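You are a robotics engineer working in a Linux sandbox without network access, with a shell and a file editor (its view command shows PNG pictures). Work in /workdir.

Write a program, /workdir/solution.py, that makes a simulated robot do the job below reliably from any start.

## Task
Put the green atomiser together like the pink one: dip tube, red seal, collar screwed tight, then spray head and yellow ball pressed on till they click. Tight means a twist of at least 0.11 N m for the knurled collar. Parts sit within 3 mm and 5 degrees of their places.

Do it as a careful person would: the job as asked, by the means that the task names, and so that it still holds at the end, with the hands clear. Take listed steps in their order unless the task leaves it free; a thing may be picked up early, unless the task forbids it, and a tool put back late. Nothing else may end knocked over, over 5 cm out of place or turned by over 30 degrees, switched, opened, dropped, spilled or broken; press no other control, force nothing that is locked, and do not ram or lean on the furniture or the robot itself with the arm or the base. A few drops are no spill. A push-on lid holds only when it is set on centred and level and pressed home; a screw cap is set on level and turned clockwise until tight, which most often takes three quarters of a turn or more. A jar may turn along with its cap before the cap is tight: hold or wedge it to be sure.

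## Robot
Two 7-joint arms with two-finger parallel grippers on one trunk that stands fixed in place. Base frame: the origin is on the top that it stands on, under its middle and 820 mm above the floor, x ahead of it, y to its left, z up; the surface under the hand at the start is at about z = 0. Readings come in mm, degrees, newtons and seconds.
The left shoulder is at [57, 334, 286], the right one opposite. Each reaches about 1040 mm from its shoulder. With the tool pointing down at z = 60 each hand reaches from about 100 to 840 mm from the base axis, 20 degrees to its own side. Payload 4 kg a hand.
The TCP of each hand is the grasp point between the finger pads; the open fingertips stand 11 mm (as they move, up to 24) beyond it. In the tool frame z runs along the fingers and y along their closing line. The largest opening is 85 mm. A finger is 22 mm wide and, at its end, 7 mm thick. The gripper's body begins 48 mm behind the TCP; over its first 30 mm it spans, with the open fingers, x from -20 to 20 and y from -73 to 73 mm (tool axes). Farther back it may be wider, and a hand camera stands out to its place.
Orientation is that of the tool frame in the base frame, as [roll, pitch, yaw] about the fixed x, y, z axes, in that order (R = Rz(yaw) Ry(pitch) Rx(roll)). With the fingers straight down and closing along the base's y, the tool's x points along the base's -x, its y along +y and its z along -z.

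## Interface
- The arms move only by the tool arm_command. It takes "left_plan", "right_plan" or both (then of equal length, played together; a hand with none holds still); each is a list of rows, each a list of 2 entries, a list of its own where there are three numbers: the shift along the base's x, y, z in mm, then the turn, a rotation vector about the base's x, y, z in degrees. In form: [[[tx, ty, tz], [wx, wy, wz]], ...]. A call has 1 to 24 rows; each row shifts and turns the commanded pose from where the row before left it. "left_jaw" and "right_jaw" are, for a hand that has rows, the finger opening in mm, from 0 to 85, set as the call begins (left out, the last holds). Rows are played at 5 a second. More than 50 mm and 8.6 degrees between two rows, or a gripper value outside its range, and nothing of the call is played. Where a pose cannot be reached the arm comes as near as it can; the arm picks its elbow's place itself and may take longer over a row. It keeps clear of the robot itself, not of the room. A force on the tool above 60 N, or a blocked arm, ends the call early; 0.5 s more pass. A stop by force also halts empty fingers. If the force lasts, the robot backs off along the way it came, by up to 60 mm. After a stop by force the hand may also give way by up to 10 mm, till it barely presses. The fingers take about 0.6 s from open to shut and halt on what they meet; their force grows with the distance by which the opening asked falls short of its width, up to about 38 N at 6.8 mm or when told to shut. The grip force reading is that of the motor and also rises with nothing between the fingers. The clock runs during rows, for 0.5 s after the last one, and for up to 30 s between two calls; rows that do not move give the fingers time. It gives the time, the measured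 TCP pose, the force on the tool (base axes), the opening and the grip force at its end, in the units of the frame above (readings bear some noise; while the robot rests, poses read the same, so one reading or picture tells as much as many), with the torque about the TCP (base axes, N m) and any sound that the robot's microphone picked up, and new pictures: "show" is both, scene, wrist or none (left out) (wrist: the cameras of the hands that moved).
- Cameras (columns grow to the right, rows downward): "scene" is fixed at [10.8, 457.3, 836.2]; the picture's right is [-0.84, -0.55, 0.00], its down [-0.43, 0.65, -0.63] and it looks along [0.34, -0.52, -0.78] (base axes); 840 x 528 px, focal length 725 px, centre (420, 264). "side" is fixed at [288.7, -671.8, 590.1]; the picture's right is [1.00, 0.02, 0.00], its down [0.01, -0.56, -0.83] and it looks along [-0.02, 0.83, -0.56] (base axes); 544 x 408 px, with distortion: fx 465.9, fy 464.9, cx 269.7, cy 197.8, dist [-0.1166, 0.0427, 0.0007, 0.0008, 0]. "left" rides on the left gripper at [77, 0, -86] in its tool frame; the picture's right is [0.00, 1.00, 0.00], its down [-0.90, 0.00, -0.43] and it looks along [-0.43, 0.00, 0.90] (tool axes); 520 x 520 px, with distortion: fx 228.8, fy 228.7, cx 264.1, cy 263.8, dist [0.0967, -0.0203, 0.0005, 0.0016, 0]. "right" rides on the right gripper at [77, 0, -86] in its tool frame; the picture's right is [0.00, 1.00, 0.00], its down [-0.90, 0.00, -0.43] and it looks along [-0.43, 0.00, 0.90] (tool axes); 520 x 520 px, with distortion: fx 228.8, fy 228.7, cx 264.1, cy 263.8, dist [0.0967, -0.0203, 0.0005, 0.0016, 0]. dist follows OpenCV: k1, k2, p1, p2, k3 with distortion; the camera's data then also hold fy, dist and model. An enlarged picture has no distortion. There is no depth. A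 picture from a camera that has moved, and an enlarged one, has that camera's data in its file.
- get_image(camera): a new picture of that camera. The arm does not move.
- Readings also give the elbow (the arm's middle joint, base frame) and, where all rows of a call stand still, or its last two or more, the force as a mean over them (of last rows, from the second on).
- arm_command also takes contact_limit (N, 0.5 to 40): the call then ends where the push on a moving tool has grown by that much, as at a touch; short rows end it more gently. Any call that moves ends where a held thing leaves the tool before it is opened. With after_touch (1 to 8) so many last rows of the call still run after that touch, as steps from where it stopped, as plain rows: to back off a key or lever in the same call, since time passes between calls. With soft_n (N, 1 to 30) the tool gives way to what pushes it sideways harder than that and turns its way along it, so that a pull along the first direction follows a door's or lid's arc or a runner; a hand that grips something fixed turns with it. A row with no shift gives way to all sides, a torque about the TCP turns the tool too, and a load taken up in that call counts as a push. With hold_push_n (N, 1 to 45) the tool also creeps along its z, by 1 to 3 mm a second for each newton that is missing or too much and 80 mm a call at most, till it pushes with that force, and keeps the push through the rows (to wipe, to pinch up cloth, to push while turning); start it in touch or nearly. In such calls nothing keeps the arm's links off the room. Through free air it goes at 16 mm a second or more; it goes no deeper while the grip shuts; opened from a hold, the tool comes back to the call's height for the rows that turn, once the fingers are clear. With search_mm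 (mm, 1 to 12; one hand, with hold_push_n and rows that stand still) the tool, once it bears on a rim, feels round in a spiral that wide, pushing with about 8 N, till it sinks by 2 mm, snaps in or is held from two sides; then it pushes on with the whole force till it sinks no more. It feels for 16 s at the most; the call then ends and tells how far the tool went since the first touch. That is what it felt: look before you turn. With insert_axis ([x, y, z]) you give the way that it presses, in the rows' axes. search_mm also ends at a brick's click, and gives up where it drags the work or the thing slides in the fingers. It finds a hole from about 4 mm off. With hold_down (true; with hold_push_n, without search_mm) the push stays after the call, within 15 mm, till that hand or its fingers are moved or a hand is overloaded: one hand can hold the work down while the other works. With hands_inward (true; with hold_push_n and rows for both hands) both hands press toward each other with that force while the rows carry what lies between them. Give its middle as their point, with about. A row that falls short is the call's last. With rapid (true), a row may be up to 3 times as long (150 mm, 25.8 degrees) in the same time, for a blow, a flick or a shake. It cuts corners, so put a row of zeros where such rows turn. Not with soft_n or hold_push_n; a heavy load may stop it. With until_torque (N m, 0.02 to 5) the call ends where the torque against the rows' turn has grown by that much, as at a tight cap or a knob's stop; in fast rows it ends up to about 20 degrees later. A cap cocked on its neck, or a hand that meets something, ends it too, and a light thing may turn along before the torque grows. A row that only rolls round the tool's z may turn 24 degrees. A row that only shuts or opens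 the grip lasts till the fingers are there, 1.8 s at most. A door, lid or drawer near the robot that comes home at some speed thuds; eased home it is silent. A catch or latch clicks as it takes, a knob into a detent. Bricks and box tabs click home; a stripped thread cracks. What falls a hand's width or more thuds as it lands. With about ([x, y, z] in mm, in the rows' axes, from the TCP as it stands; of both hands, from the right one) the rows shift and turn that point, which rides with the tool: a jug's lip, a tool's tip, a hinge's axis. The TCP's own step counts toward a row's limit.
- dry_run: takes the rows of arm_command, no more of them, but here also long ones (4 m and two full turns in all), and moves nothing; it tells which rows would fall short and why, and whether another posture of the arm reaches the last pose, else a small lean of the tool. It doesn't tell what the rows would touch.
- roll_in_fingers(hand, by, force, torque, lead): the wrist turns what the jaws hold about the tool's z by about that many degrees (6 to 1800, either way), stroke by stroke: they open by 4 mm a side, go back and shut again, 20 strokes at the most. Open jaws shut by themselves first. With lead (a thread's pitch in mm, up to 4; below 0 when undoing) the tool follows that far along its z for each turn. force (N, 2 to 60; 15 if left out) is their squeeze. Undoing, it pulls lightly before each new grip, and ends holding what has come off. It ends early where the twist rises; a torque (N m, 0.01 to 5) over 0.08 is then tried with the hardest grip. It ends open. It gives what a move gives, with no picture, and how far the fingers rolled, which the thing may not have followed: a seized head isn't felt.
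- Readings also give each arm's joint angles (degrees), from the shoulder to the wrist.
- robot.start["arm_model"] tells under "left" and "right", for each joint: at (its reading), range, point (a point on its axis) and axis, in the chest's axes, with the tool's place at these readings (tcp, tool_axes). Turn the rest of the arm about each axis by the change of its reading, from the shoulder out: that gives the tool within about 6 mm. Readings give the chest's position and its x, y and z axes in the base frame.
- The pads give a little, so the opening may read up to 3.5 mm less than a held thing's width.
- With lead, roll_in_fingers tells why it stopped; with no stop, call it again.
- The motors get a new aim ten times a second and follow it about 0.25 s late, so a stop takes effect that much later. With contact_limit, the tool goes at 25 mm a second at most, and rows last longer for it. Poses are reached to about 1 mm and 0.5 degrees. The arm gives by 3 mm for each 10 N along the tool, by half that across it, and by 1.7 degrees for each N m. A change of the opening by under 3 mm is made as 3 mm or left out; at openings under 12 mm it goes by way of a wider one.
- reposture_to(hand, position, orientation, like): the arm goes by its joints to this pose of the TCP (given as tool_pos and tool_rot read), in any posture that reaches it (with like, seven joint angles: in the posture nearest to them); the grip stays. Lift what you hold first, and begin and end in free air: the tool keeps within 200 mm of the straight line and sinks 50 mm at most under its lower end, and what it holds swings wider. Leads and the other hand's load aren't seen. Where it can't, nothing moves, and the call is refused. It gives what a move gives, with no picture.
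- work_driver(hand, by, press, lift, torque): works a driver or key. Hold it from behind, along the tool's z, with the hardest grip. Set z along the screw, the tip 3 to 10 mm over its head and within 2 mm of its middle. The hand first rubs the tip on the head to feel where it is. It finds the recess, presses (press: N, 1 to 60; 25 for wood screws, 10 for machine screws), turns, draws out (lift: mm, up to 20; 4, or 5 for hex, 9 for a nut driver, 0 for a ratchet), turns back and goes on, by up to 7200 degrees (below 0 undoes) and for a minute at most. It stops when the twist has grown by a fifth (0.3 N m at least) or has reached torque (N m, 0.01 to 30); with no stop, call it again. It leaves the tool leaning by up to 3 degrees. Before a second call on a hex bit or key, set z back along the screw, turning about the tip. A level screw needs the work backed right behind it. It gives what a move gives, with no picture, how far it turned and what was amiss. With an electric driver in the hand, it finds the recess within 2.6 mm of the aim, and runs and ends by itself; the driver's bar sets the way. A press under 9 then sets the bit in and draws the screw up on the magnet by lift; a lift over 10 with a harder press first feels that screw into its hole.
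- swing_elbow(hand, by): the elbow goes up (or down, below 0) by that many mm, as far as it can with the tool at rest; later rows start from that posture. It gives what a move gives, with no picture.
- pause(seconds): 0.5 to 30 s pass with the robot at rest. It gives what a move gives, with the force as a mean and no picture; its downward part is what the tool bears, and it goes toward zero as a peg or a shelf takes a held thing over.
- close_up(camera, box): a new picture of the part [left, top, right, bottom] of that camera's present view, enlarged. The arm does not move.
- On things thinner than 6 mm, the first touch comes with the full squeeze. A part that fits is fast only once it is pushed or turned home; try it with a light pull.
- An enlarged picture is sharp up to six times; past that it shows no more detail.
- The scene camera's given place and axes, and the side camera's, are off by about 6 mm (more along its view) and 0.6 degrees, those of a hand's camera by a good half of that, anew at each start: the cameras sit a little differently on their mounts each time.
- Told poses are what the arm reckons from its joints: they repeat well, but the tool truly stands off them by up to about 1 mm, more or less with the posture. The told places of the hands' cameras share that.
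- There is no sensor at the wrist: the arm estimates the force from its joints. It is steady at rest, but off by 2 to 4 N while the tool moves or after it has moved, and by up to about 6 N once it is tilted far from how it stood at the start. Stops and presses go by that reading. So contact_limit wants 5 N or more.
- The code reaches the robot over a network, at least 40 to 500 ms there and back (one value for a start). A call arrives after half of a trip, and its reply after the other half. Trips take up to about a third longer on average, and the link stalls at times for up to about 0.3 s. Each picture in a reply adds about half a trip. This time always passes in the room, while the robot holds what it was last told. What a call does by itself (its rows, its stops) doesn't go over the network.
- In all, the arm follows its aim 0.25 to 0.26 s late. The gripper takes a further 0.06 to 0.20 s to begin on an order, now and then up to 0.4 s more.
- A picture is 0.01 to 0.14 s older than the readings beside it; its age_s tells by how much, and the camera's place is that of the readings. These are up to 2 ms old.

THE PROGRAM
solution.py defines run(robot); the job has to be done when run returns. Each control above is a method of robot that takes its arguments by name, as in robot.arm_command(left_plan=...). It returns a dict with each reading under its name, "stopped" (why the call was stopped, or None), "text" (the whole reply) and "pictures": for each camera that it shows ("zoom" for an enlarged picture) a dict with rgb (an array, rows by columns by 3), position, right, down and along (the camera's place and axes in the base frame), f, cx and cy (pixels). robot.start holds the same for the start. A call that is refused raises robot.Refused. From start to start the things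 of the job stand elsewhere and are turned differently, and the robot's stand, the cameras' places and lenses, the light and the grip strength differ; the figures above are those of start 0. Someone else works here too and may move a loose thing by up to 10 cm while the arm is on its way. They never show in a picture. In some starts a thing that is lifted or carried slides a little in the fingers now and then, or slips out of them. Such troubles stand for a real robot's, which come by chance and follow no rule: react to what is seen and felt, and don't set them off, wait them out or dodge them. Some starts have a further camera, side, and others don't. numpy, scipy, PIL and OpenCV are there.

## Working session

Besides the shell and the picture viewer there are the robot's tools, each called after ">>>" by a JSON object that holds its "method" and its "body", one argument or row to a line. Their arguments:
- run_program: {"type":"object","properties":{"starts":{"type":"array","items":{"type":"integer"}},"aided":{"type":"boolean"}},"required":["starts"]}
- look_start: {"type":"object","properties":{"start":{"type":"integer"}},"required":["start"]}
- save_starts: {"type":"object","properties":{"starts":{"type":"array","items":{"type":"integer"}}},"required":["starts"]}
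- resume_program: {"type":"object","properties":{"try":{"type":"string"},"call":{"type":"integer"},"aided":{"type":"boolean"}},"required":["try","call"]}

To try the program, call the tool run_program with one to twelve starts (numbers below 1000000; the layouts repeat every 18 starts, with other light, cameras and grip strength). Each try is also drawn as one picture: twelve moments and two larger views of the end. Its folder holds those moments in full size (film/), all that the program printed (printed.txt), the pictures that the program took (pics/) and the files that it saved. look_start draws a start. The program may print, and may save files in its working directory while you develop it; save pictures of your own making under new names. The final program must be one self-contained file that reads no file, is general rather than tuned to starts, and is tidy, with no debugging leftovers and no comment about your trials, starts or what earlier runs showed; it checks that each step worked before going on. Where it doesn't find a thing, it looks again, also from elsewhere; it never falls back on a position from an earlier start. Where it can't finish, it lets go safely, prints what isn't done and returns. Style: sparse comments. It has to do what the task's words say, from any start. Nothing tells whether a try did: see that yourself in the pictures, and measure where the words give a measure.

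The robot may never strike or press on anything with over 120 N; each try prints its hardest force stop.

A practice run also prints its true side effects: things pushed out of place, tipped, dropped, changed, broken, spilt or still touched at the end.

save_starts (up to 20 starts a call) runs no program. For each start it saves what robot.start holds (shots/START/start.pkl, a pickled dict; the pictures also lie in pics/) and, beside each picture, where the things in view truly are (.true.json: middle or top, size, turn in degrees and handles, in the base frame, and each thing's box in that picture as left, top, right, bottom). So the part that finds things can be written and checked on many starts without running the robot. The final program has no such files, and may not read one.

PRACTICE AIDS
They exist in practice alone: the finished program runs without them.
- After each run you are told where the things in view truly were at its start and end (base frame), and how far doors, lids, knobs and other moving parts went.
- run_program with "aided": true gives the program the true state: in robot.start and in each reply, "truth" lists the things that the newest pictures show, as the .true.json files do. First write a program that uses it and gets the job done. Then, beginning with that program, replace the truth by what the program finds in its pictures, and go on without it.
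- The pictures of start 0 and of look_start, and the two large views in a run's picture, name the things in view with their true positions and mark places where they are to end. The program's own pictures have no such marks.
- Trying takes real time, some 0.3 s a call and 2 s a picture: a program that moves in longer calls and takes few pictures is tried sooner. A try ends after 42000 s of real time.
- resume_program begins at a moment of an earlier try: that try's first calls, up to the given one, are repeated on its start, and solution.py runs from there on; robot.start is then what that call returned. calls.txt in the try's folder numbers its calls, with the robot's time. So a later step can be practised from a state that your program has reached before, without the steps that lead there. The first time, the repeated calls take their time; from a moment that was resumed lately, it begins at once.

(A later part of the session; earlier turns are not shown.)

View /workdir/runs/059_start9003/film.png

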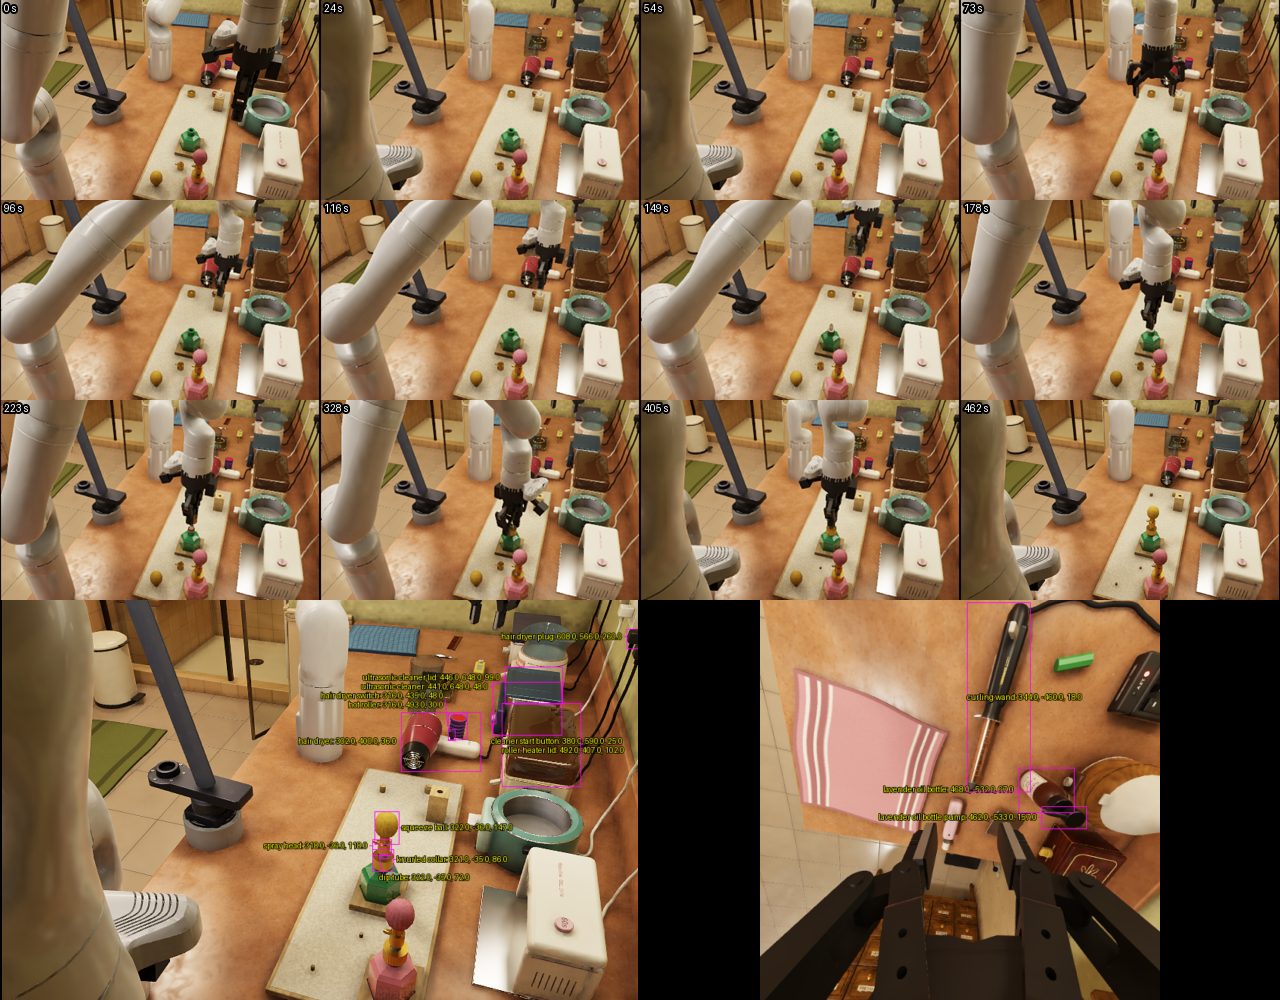

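```bash
cd /workdir && ls runs/059_start9003 && cat runs/059_start9003/printed.txt && sed -n 1,70p runs/059_start9003/calls.txt | cut -c1-220
```

```text
calls.txt
film
film.png
pics
printed.txt
solution.py
Starting over: the dip tube slipped out of the fingers.
The atomiser is put together.
1 1.3 s arm_command
2 4.1 s arm_command
3 10.7 s reposture_to
4 12.3 s arm_command
5 18.2 s arm_command
6 24.4 s reposture_to
7 28.2 s arm_command
8 28.5 s close_up
9 30.9 s arm_command
10 31.3 s close_up
11 33.1 s arm_command
12 33.4 s close_up
13 35.4 s arm_command
14 35.7 s close_up
15 38.8 s arm_command
16 39.2 s close_up
17 42.1 s arm_command
18 42.4 s close_up
19 45.3 s arm_command
20 45.6 s close_up
21 47.0 s arm_command
22 48.4 s arm_command
23 49.8 s arm_command
24 54.4 s arm_command
25 58.0 s arm_command
26 58.4 s close_up
27 60.5 s arm_command
28 60.8 s close_up
29 64.4 s arm_command
30 64.8 s close_up
31 67.7 s arm_command
32 68.0 s close_up
33 71.0 s arm_command
34 71.3 s close_up
35 73.0 s arm_command
36 74.4 s arm_command
37 75.8 s arm_command
38 77.7 s arm_command
39 78.0 s close_up
40 82.4 s arm_command
41 82.7 s close_up
42 83.4 s dry_run
43 85.0 s arm_command
44 89.2 s arm_command
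45 89.5 s close_up
46 91.0 s arm_command
47 93.4 s arm_command
48 95.6 s arm_command
49 97.1 s arm_command
50 98.3 s arm_command
51 99.6 s arm_command
52 101.3 s arm_command
53 101.7 s close_up
54 104.1 s arm_command
55 104.5 s close_up
56 108.3 s arm_command
57 108.6 s close_up
58 109.3 s dry_run
59 111.0 s arm_command
60 115.9 s arm_command
61 116.2 s close_up
62 117.7 s arm_command
63 120.0 s arm_command
64 121.4 s arm_command
65 123.8 s arm_command
66 125.1 s arm_command
67 127.2 s arm_command
68 127.6 s close_up
69 128.8 s arm_command
70 129.2 s close_up
```

```bash
cd /workdir && sed -n 1,560p solution.py
```

```text
"""Puts the green atomiser together: dip tube, seal, collar, spray head, ball.

Parts are spotted by colour with the hand cameras and then measured by fitting their outlines.
"""
import re
from collections import namedtuple
from contextlib import suppress

import cv2
import numpy as np
from scipy.optimize import least_squares
from scipy.spatial.transform import Rotation

UP = np.array([0.0, 0.0, 1.0])
STILL = np.zeros(3)
LEVEL = np.array([1.0, 1.0, 0.0])
TABLE_Z, BOARD_Z, TRAVEL_Z = 0.0, 12.0, 215.0
LOOKOUTS = ((330, 150), (330, -100), (260, -210), (280, 20), (260, 250))
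MAX_PUSH = 48.0
SPLAY = 0.25  # a pressing hand gives outward by this share of its give upward
FIRST_TURN, COLLAR_TORQUE = 120, 0.2
SLANT = 40.0  # between the hand and a fallen part's axis when it is stood up
RIM, SIDE = 1, 2

Fit = namedtuple("Fit", "at axis support")
Obstacle = namedtuple("Obstacle", "at half_width top")


class Retry(Exception):
    """The step went wrong in a way that a fresh start on it can mend."""


class Slipped(Retry):
    """The held part has left the fingers."""


class OutOfReach(Retry):
    """The arm cannot take the part the way it lies."""


class Unfinished(Exception):
    """The job cannot go on."""


def turn(vector):
    return Rotation.from_rotvec(vector, degrees=True).as_matrix()


def spin_between(first, second):
    return Rotation.from_matrix(second @ first.T).as_rotvec(degrees=True)


def pointing_down(yaw):
    return turn(UP * yaw) @ np.diag([-1.0, 1.0, -1.0])


def upright_to(axis):
    cross = np.cross(UP, axis)
    sine = np.linalg.norm(cross)
    return np.eye(3) if sine < 1e-9 else turn(cross / sine * np.degrees(np.arctan2(sine, axis[2])))


def direction(tilt, bearing):
    return turn(UP * bearing) @ turn([0, tilt, 0])[:, 2]


def lean(axis):
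    return np.degrees(np.arccos(np.clip(axis[2], -1, 1)))


def bearing_of(vector):
    return np.degrees(np.arctan2(vector[1], vector[0]))


def wrapped(angle):
    return (angle + 180) % 360 - 180


def apart(a, b):
    return float(np.hypot(a[0] - b[0], a[1] - b[1]))


def at_height(point, z):
    return np.array([point[0], point[1], z], float)


def grid(span, step, first=(1, 0, 0), second=(0, 1, 0)):
    ticks = np.arange(-span, span + step / 2, step)
    return (ticks[:, None, None] * np.array(first) + ticks[None, :, None] * np.array(second)).reshape(-1, 3)


def tip_reach(gap):
    """How far the fingertips stand beyond the TCP at this opening."""
    return np.sqrt(57.1 ** 2 - (gap / 2 - 4.9) ** 2) - 32.5


def hand_spheres(gap):
    """Rows (x, y, z, radius) in the tool frame that roughly fill the hand, the two fingertips first."""
    half = gap / 2
    pairs = [(0, half + 4, 17, 7), (6, half + 4, 17, 6), (-6, half + 4, 17, 6), (0, half + 6, -5, 11),
             (0, half + 15, -40, 18), (0, 48, -78, 19)]
    return np.array([(x, side * y, z, r) for x, y, z, r in pairs for side in (1, -1)]
                    + [(0, 0, -110, 42), (-42, 0, -100, 22), (83, 0, -99, 24), (55, 0, -165, 38)])


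class Shape:
    """A body of revolution: corners (radius, height, which of their edges show)."""

    def __init__(self, corners, roughness=1.0):
        corners = np.array(corners, float)
        self.profile, self.shows, self.roughness = corners[:, :2], corners[:, 2].astype(int), roughness
        self.radius, self.top = self.profile.max(0)
        self.bottom = self.profile[:, 1].min()
        self.middle = np.average(self.profile[:, 1], weights=self.profile[:, 0] ** 2)
        self.enough = 0.35 + 0.17 * roughness  # the support that a fit needs to count as a find

    def contains(self, points):
        r, z = np.hypot(points[..., 0], points[..., 1]), points[..., 2]
        inside = np.zeros(r.shape, bool)
        for (r0, z0), (r1, z1) in zip(self.profile, np.roll(self.profile, -1, 0)):
            if z0 != z1:
                inside ^= ((z0 > z) != (z1 > z)) & (r < r0 + (z - z0) * (r1 - r0) / (z1 - z0))
        return inside

    def outline(self, eye, step):
        """Points and tangents of the edges seen from eye, in the body's frame."""
        rows = []
        bearing, distance = np.arctan2(eye[1], eye[0]), np.hypot(eye[0], eye[1])
        for (r, z), (r1, z1), shows in zip(self.profile, np.roll(self.profile, -1, 0), self.shows):
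            if shows & RIM:
                for a in np.linspace(0, 2 * np.pi, max(12, int(2 * np.pi * r / step)), endpoint=False):
                    rows.append((r * np.cos(a), r * np.sin(a), z, -np.sin(a), np.cos(a), 0))
            if shows & SIDE:
                dr, dz = r1 - r, z1 - z
                cosine = (dz * r + dr * (eye[2] - z)) / (dz * distance + 1e-9)
                if abs(cosine) >= 1:
                    continue
                count = max(1, int(np.hypot(dr, dz) / step))
                for a in (bearing + np.arccos(cosine), bearing - np.arccos(cosine)):
                    c, s = np.cos(a), np.sin(a)
                    for t in (np.arange(count) + 0.5) / count:
                        rows.append(((r + t * dr) * c, (r + t * dr) * s, z + t * dz, dr * c, dr * s, dz))
        rows = np.array(rows)
        points, tangents = rows[:, :3], rows[:, 3:]
        sight = eye - points
        sight /= np.linalg.norm(sight, axis=1, keepdims=True)
        hidden = self.contains(points[:, None] + sight[:, None] * np.arange(0.6, 60, 0.5)[:, None]).any(1)
        tangents /= np.linalg.norm(tangents, axis=1, keepdims=True)
        return points[~hidden], tangents[~hidden]


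class Oval(Shape):
    """An ellipsoid on a cylindrical foot."""

    def __init__(self, foot, radius, middle, half_length, roughness):
        arc = [(radius * np.cos(a), middle + half_length * np.sin(a), 0) for a in np.radians(np.linspace(-62, 90, 20))]
        super().__init__([(0, 0, 0), (foot, 0, RIM | SIDE), (foot, arc[0][1], 0)] + arc, roughness)
        self.middle, self.halves = middle, np.array([radius, radius, half_length])

    def outline(self, eye, step):
        points, tangents = super().outline(eye, step)
        eye = (eye - UP * self.middle) / self.halves
        distance = np.linalg.norm(eye)
        first, second = upright_to(eye / distance).T[:2]
        a = np.linspace(0, 2 * np.pi, int(2 * np.pi * self.radius / step), endpoint=False)[:, None]
        circle = eye / distance ** 2 + np.sqrt(1 - distance ** -2) * (np.cos(a) * first + np.sin(a) * second)
        along = (np.cos(a) * second - np.sin(a) * first) * self.halves
        return (np.vstack([points, circle * self.halves + UP * self.middle]),
                np.vstack([tangents, along / np.linalg.norm(along, axis=1, keepdims=True)]))


PUMP = [(9.5, 0, RIM | SIDE), (9.5, 2, RIM), (6, 2, SIDE), (6, 16.5, SIDE), (5, 18, RIM), (3, 18, SIDE),
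        (3, 26.3, SIDE), (2.1, 27.8, RIM), (0, 27.8, 0)]
NOZZLE, NOZZLE_Z = Shape([(0, 9, 0), (2.75, 9, SIDE), (2.75, 14, SIDE), (1.5, 17, RIM), (0, 17, 0)]), 14.0

# patches: colour, height, inner and outer radius by which it is spotted; rests: heights at which it may stand;
# seat: its height when fitted; entry: it has found its way in once this low; width, tips: how it is gripped;
# shoulder: height and jaw opening for a push from above; crown: height and width of the top of one that snaps on;
# whole: its shape with what shows only out of its stand.
Part = namedtuple("Part", "name shape patches rests seat entry width tips shoulder crown whole fallen",
                  defaults=(0, 0, 0, None, None, None, None))
# Where the fingertips go, along and above the part's axis; its width there; how far the jaws shut;
# a shift along the tool's x and a turn of the hand, for a part that lies hard against something.
Pinch = namedtuple("Pinch", "along above width jaw aside turn", defaults=(0, 0, 0))
# How a part lies once fallen over, the pinches for a hand square to it and the one for a slanted hand.
Fallen = namedtuple("Fallen", "tilts square slanted")

BOTTLE = Part("bottle", Shape([(10.5, -9, 0), (10.5, 0, RIM), (6.95, 0, RIM), (5.45, -1.5, RIM), (5.45, -9, 0)]),
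              [("green", 55, 0, 28)], rests=(86,), seat=86)
TUBE = Part("dip tube", Shape([(0, 0, 0)] + PUMP), [("white", 74, 0, 8), ("pale", 20, 0, 6)], rests=(70,),
            seat=86, entry=92, width=12, tips=4,
            fallen=Fallen((82, 103, 130), [Pinch(14, -3.5, 12), Pinch(-24, -2.5, 4), Pinch(-44, -2, 4)],
                          Pinch(10.5, 1.5, 12)),
            whole=Shape([(0, -56, 0), (2, -56, RIM | SIDE), (2, -10.5, SIDE), (4.5, -5, SIDE), (4.5, 0, 0)] + PUMP))
SEAL = Part("seal", Shape([(6.55, 0, 0), (9.8, 0, RIM | SIDE), (9.8, 4, RIM), (6.55, 4, RIM)]),
            [("red", 27, 6, 10)], rests=(24, BOARD_Z, TABLE_Z), seat=88, entry=103.4, width=19.7, tips=-0.3,
            shoulder=(4, 14))
# Off its peg the ring squashes to half its width.
LOOSE_SEAL = [Pinch(-1.5, 0, SEAL.width, 7, aside) for aside in (0, 4, -4)]
COLLAR = Part("collar", Shape([(6.75, 0, 0), (15.05, 0, RIM | SIDE), (15.05, 17, RIM), (6.75, 17, RIM)]),
              [("yellow", 25, 7, 15)], rests=(BOARD_Z, TABLE_Z), seat=77.2, entry=84.8, width=30, tips=3,
              fallen=Fallen((90,), [Pinch(8.5, -6, 30)], Pinch(6, -2, 30)))
HEAD = Part("spray head", Shape([(0, 0, 0), (8.97, 0, RIM | SIDE), (8.97, 17, RIM | SIDE), (6.97, 19, RIM),
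                                 (3, 19, SIDE), (3, 26, SIDE), (2, 27.5, RIM), (0, 27.5, 0)]),
            [("yellow", 26, 0, 9)], rests=(BOARD_Z, TABLE_Z), seat=104, entry=112.4, width=18, tips=2,
            shoulder=(19, 10), crown=(25, 6),
            fallen=Fallen((90,), [Pinch(-1.5, -6, 18)] + [Pinch(13.7, -6, 27.5, 0, aside, 90) for aside in (0, 6, -6)],
                          Pinch(-2, 2.5, 18)))
BALL = Part("ball", Oval(6.9, 16.5, 28.5, 20.1, roughness=2.5), [("yellow", 40, 0, 16)], rests=(BOARD_Z, TABLE_Z),
            seat=123.4, entry=128.5, width=31, tips=19, shoulder=(46.5, 14), crown=(28.5, 31),
            fallen=Fallen((50, 71, 90), [Pinch(28.5, -8, 31)], Pinch(24, -4, 31)))
MODEL = Part("pink atomiser", BALL.shape, [("pink", 152, 0, 16), ("pink", 55, 0, 28)], rests=(BALL.seat,),
             seat=BALL.seat)
STEPS = (TUBE, SEAL, COLLAR, HEAD, BALL)


def colours(rgb):
    logs = np.log(rgb.astype(np.float32) + 4)
    warm, gold = logs[..., 0] - logs[..., 1], logs[..., 1] - logs[..., 2]
    lit = rgb.max(-1) > 35
    white = (rgb.max(-1) > 70) & (np.abs(warm) < 0.22) & (np.abs(gold) < 0.36)
    board = np.median(gold[white]) if white.any() else 0
    return {"green": lit & (warm < -0.2) & (gold > 0.2),
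            "pink": lit & (warm > 0.2) & (warm < 0.8) & (gold < 0.12),
            "red": lit * np.clip((warm - 0.25) / 0.35, 0, 1) * (warm > gold) * (gold > 0.1),
            "yellow": lit & (warm > 0.05) & (gold > warm + 0.33),
            "white": white,
            "pale": white * np.clip((board - gold - 0.02) / 0.06, 0, 1),
            "wood": np.clip(gold, 0, 0.45) * (warm < 0.33) * (gold < 0.8)}


def ring_mean(mask, inner, outer):
    ticks = np.arange(-int(outer), int(outer) + 1)
    radius = np.hypot(*np.meshgrid(ticks, ticks))
    kernel = ((radius >= inner) & (radius <= outer)).astype(np.float32)
    return cv2.filter2D(mask.astype(np.float32), -1, kernel / kernel.sum(), borderType=cv2.BORDER_CONSTANT)


class View:
    """An undistorted picture with the camera's corrected pose."""

    def __init__(self, picture, tool_axes, mount):
        self.rgb = picture["rgb"]
        self.focal = picture["f"]
        self.centre = np.array([picture["cx"], picture["cy"]]) - 0.5
        self.tool_axes = tool_axes
        self.told_eye = np.array(picture["position"], float)
        self.told_axes = Rotation.from_matrix(
            np.column_stack([picture["right"], picture["down"], picture["along"]])).as_matrix()
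        self.correct(mount)
        self.prepare()

    def correct(self, mount):
        self.eye = self.told_eye + self.tool_axes @ mount[:3]
        self.axes = turn(self.tool_axes @ mount[3:]) @ self.told_axes

    def prepare(self):
        self.tones = cv2.GaussianBlur(np.sqrt(self.rgb.astype(np.float32) + 8) * 16, (0, 0), 0.8)
        gx = cv2.Sobel(self.tones, cv2.CV_32F, 1, 0) / 8
        gy = cv2.Sobel(self.tones, cv2.CV_32F, 0, 1) / 8
        xx, xy, yy = (cv2.GaussianBlur((a * b).sum(2), (0, 0), 1.2) for a, b in ((gx, gx), (gx, gy), (gy, gy)))
        self.directions = np.dstack([xx - yy, 2 * xy]) / (xx + yy + 16)[..., None]

    def field(self, blur):
        return self.directions if blur == 1 else cv2.GaussianBlur(self.directions, (0, 0), blur)

    def project(self, points):
        local = (points - self.eye) @ self.axes
        return self.centre + self.focal * local[..., :2] / local[..., 2:]

    def in_line(self, point, z):
        """The point at height z that shows where this one does."""
        return self.eye + (point - self.eye) * (z - self.eye[2]) / (point[2] - self.eye[2])

    def colours_at(self, points):
        return colours(cv2.remap(self.rgb, self.project(points).astype(np.float32), None, cv2.INTER_LINEAR))

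    def chart(self, z):
        """The bench's points at this height, a millimetre apart, and the colours that show there."""
        xs, ys = np.meshgrid(np.arange(90.0, 460), np.arange(-400.0, 430))
        points = np.dstack([xs, ys, np.full_like(xs, z)])
        return points, self.colours_at(points)

    def spot(self, colour, z, inner, outer):
        """Places on the bench that have a patch of this colour and size, with their scores."""
        points, masks = self.chart(z)
        score = ring_mean(masks[colour], inner, outer)
        if colour == "white":
            centre, block, beyond = (ring_mean(masks["wood"], *band) for band in ((0, 8), (11, 18), (26, 45)))
            score *= 8 * (block - np.maximum(centre, beyond))
        else:
            score -= ring_mean(masks[colour], 1.1 * outer + 2, 1.1 * outer + 8)
            if inner:
                score -= 0.3 * ring_mean(masks[colour], 0, inner - 2)
        score *= 0.3 + 0.7 * ring_mean(masks["white"], outer + 15, outer + 30)
        found = []
        while len(found) < 6 and score.max() > 0.15:
            best = np.unravel_index(score.argmax(), score.shape)
            found.append((float(score[best]), points[best]))
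            score[np.linalg.norm(points - points[best], axis=2) < 25] = 0
        return found

    def isolate(self, colour):
        """Blurs away all that is not of this colour or right beside it."""
        near = np.clip(8 * cv2.GaussianBlur(colours(self.rgb)[colour].astype(np.float32), (0, 0), 4), 0, 1)[..., None]
        self.rgb = near * self.rgb + (1 - near) * cv2.GaussianBlur(self.rgb, (0, 0), 12)
        self.prepare()

    def clutter(self, at, axes, gap):
        """How much of the board under the fingertips of a hand in this pose is not bare."""
        soles = [[(x, side * (gap / 2 + y), tip_reach(gap)) for x in range(-13, 14, 2) for y in range(-3, 11, 2)]
                 for side in (1, -1)]
        return 1 - self.colours_at((at + np.array(soles) @ axes.T) * LEVEL + UP * BOARD_Z)["white"].mean()

    def clearing(self):
        """The radius and middle of the widest bare stretch of the board."""
        points, masks = self.chart(BOARD_Z)
        bare = np.pad(cv2.medianBlur(masks["white"].astype(np.uint8), 5), 1)
        room = cv2.distanceTransform(bare, cv2.DIST_L2, 5)[1:-1, 1:-1]
        return float(room.max()), points.reshape(-1, 3)[room.argmax()]

    def outline(self, shape, at, axis, step, keep=None):
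        frame = upright_to(axis)
        points, tangents = shape.outline((self.eye - at) @ frame, step)
        points, tangents = points @ frame.T + at, tangents @ frame.T
        kept = slice(None) if keep is None else keep(points)
        return points[kept], tangents[kept]

    def normals(self, points, tangents):
        pixels = self.project(points)
        along = self.project(points + 0.1 * tangents) - pixels
        along /= np.linalg.norm(along, axis=-1, keepdims=True) + 1e-12
        return pixels, np.stack([-along[..., 1], along[..., 0]], -1)

    def edges(self, points, tangents, reach):
        """The strongest edge near each outline point: its pixel, normal and weight."""
        pixels, normals = self.normals(points, tangents)
        steps = np.arange(-reach - 1, reach + 1.01, 0.5)
        along = normals[:, ::-1] * [1, -1]
        tones = 0
        for shift in (-2, 0, 2):
            samples = (pixels + shift * along)[:, None] + normals[:, None] * steps[:, None]
            tones = tones + cv2.remap(self.tones, samples.astype(np.float32), None, cv2.INTER_LINEAR,
                                      borderMode=cv2.BORDER_REPLICATE) / 3
        slope = np.linalg.norm(tones[:, 2:] - tones[:, :-2], axis=2)
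        before, middle, after, steps = slope[:, :-2], slope[:, 1:-1], slope[:, 2:], steps[2:-2]
        merit = np.sqrt(middle) * np.exp(-(steps / reach) ** 2) * ((middle >= after) & (middle > before))
        best = np.arange(len(pixels)), merit.argmax(1)
        bend = np.minimum(before[best] - 2 * middle[best] + after[best], -1e-6)
        offset = steps[best[1]] + 0.25 * (before[best] - after[best]) / bend
        framed = ((pixels > 3) & (pixels < np.array(self.rgb.shape[1::-1]) - 4)).all(1)
        weight = np.clip((middle[best] - 2) / 5, 0, 1) * (merit[best] > 0) * framed
        return pixels + normals * np.where(weight > 0, offset, 0)[:, None], normals, weight

    def search(self, shape, guess, offsets, axis=UP, keep=None, field=None):
        """The score and place, among guess plus offsets, where the picture's edges run best along the outline."""
        points, tangents = self.outline(shape, guess, axis, 1.0, keep)
        normals = self.normals(points, tangents)[1]
        wanted = np.column_stack([normals[:, 0] ** 2 - normals[:, 1] ** 2, 2 * normals[:, 0] * normals[:, 1]])
        field = self.field(shape.roughness) if field is None else field
        scores = []
        for batch in np.array_split(offsets, len(offsets) // 4000 + 1):
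            samples = self.project(points + batch[:, None]).astype(np.float32)
            scores.append((cv2.remap(field, samples, None, cv2.INTER_LINEAR) * wanted).sum(2).mean(1))
        scores = np.concatenate(scores)
        return float(scores.max()), guess + offsets[scores.argmax()]

    def refine(self, shape, at, axis=UP, height=None, z_slack=0.1, lean_slack=0.1, keep=None):
        """Fits the body's pose; height and axis are expected within their slacks."""
        height = at[2] if height is None else height
        frame = upright_to(axis)
        pose = np.r_[at, 0.0, 0.0]
        for reach in np.array([6, 4, 3, 2, 2]) * shape.roughness:
            tilt = frame @ turn([pose[3], pose[4], 0])
            points, tangents = self.outline(shape, pose[:3], tilt[:, 2], 0.7, keep)
            found, normals, weight = self.edges(points, tangents, reach)
            local = (points - pose[:3]) @ tilt

            def misses(q):
                moved = local @ (frame @ turn([q[3], q[4], 0])).T + q[:3]
                return ((self.project(moved) - found) * normals).sum(1)

            for _ in range(3):
                trust = 0.3 / shape.roughness * weight / np.sqrt(1 + (misses(pose) * 4 / reach) ** 2)
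                pose = least_squares(
                    lambda q: np.r_[trust * misses(q), (q[2] - height) / z_slack, q[3:] / lean_slack,
                                    (q[:2] - at[:2]) / 10],
                    pose, method="lm", max_nfev=30).x
        support = float(np.mean((np.abs(misses(pose)) < 1.2 * shape.roughness) * weight))
        return Fit(pose[:3], (frame @ turn([pose[3], pose[4], 0]))[:, 2], support)

    def standing(self, shape, guess, span, heights):
        """Fits an upright body within span of guess, at whichever of the heights suits it."""
        at = self.search(shape, guess, grid(span, 0.25 + span / 100))[1]
        if len(heights) > 1:
            at = self.refine(shape, at, z_slack=15).at
            nearest = min(heights, key=lambda height: abs(height - at[2]))
            at = self.in_line(at, nearest) if abs(nearest - at[2]) < 6 else at
        return self.refine(shape, at)

    def likeliest(self, shape, fits, keep=None):
        return max(fits, key=lambda fit: (fit.support - 0.5) * len(self.outline(shape, fit.at, fit.axis, 0.7, keep)[0]))

    def leaning(self, shape, guess, offsets, tilts, axis=UP, height=None, keep=None):
        """Fits a body that may be shifted by any of the offsets and turned by about any of the tilts."""
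        sizes = np.linalg.norm(tilts, axis=1)
        axes = [turn(tilt) @ axis for tilt in tilts]
        scores, places = zip(*(self.search(shape, guess, offsets, axis, keep) for axis in axes))
        fits = [self.refine(shape, places[n], axes[n], height, z_slack=2.5, lean_slack=2.5, keep=keep)
                for n in {sizes.argmin(), *np.argsort(0.004 * sizes - scores)[:1 + len(tilts) // 20]}]
        return self.likeliest(shape, fits, keep)

    def lying(self, shape, guess, span, tilts):
        """Fits a body that has fallen over, its middle within span of the guess."""
        def best(middle, tilts, bearings, offsets, field):
            tries = []
            for tilt in tilts:
                for bearing in bearings:
                    axis = direction(tilt, bearing)
                    score, at = self.search(shape, middle - axis * shape.middle, offsets, axis, field=field)
                    tries.append((score, at + axis * shape.middle, tilt, bearing))
            return max(tries, key=lambda entry: entry[0])

        coarse, fine, fits = self.field(4), self.field(2), []
        likely = []
        for tilt in tilts:
            sectors = [best(guess, [tilt], range(first, first + 30, 3), grid(span, 1.3), coarse)
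                       for first in range(0, 360, 30)]
            likely += sorted(sectors, key=lambda entry: -entry[0])[:3]
        for _, middle, tilt, bearing in likely:
            offsets = np.vstack([grid(4.2, 0.6) + self.in_line(middle, middle[2] + dz) - middle for dz in (-11, 0, 11)])
            bearings = bearing + shape.roughness * np.arange(-3, 4, 1.5)
            for near in ([tilt], tilt + np.array([-14, -7, 7, 14])):
                _, place, *angles = best(middle, near, bearings, offsets, fine)
                axis = direction(*angles)
                fits.append(self.refine(shape, place - axis * shape.middle, axis, z_slack=15, lean_slack=8))
        return self.likeliest(shape, fits)

    def nozzle_bearing(self, head_at, axis=UP):
        def score(bearing):
            outward = upright_to(axis) @ direction(90, bearing)
            return self.search(NOZZLE, head_at + axis * NOZZLE_Z, STILL[None], outward)[0]

        rough = max(range(0, 360, 3), key=score)
        near = np.arange(rough - 5, rough + 6)
        scores = np.array([score(bearing) for bearing in near])
        return float(np.average(near, weights=np.maximum(scores - scores.max() + 0.15, 0)))


class Arm:
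    def __init__(self, robot, side, state):
        self.robot, self.side, self.state = robot, side, state
        self.sign = 1 if side == "left" else -1
        self.shoulder = np.array([60.0, 335.0 * self.sign, 286.0])
        self.rest = np.array([330.0, 540.0 * self.sign, 270.0])
        self.mount = np.zeros(6)
        self.load = self.hold = self.first_hold = None
        self.clicks = self.least_gap = 0
        self.lens = state["pictures"][side]
        self.lens_at = (self.lens["position"] - self.at) @ self.axes
        self.lens_axes = self.axes.T @ np.column_stack([self.lens[k] for k in ("right", "down", "along")])
        self.aim, self.aim_axes = self.at, self.axes

    def reading(self, name):
        return self.state[f"{self.side}_{name}"]

    @property
    def at(self):
        return np.array(self.reading("tool_pos"), float)

    @property
    def axes(self):
        return Rotation.from_euler("xyz", self.reading("tool_rot"), degrees=True).as_matrix()

    @property
    def push(self):
        return float(self.reading("force")[2])

    @property
    def gap(self):
        return float(self.reading("finger_gap"))

    @property
    def load_at(self):
        return self.at + self.axes @ self.hold.at

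    @property
    def yaw(self):
        """The hand's yaw, counted on past a half turn as its last joint has gone."""
        rough = self.bearing(self.at) - self.sign * (self.reading("joint angles")[6] - 176)
        return rough + (self.reading("tool_rot")[2] - rough) % 360 - 180

    def bearing(self, point):
        return bearing_of(np.subtract(point[:2], self.shoulder[:2]))

    def wound(self, point, yaw, period=360, margin=6):
        """The yaw, give or take whole periods, that lies first within the last joint's range at this point."""
        least = self.sign * self.bearing(point) + margin
        return self.sign * (least + (self.sign * yaw - least) % period)

    def yaws(self, point):
        """Yaws that keep the last joint off its stop; first the plain ones with the camera clear of the other arm."""
        def cost(yaw):
            camera = at_height(point, 0) + pointing_down(yaw) @ self.lens_at
            return abs(yaw) + 5 * max(0, 150 - apart(camera, self.shoulder * [1, -1, 1]))

        least = self.sign * self.bearing(point) + 12
        return sorted((self.sign * yaw for yaw in range(-90, 360, 10) if 0 <= yaw - least < 336), key=cost)

    def reaches(self, point, yaw, tilt):
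        """Whether the hand could turn to yaw, then tilt and go down to point."""
        shift = point - self.aim
        rows = [[(shift * LEVEL).tolist(), [0, 0, float(yaw - self.yaw)]],
                [(shift * UP).tolist(), spin_between(np.eye(3), tilt).tolist()]]
        return "fall short" not in self.robot.dry_run(**{f"{self.side}_plan": rows})["text"]

    def call(self, control, **arguments):
        reply = getattr(self.robot, control)(**arguments)
        self.state.update(reply)
        self.clicks += bool(re.search(r"heard:.*(snap|click)", reply["text"]))
        return reply

    def play(self, rows, jaw=None, **options):
        """Plays (shift, spin) rows and tracks the commanded pose, which the readings only scatter around."""
        if jaw is not None:
            options[f"{self.side}_jaw"] = float(jaw)
        plan = [[np.round(shift, 3).tolist(), np.round(spin, 3).tolist()] for shift, spin in rows]
        reply = self.call("arm_command", **{f"{self.side}_plan": plan}, **options)
        for shift, spin in rows:
            self.aim, self.aim_axes = self.aim + shift, turn(spin) @ self.aim_axes
        if reply["stopped"]:
            self.aim[2] = self.at[2]
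        if reply["stopped"] or abs(self.push) < 7:
            self.resync()
        left = "left the tool" in (reply["stopped"] or "")
        if self.load and (left or self.gap < self.least_gap):
            name = self.load.name
            self.release()
            raise Slipped(f"the {name} slipped out of the fingers")
        return reply

    def resync(self):
        if np.linalg.norm(self.aim - self.at) > 3.5:
            self.aim = self.at
        if np.linalg.norm(spin_between(self.aim_axes, self.axes)) > 2:
            self.aim_axes = self.axes

    def move(self, at, axes=None, step=40.0, **options):
        shift = np.asarray(at, float) - self.aim
        spin = STILL if axes is None else spin_between(self.aim_axes, axes)
        count = int(max(1, np.ceil(np.linalg.norm(shift) / step), np.ceil(np.linalg.norm(spin) / 8)))
        for done in range(0, count, 24):
            reply = self.play([(shift / count, spin / count)] * min(24, count - done), **options)
            if reply["stopped"]:
                break
        return reply

    def rise(self, by, step=20.0, **options):
        return self.move(self.aim + UP * by, step=step, **options)
```

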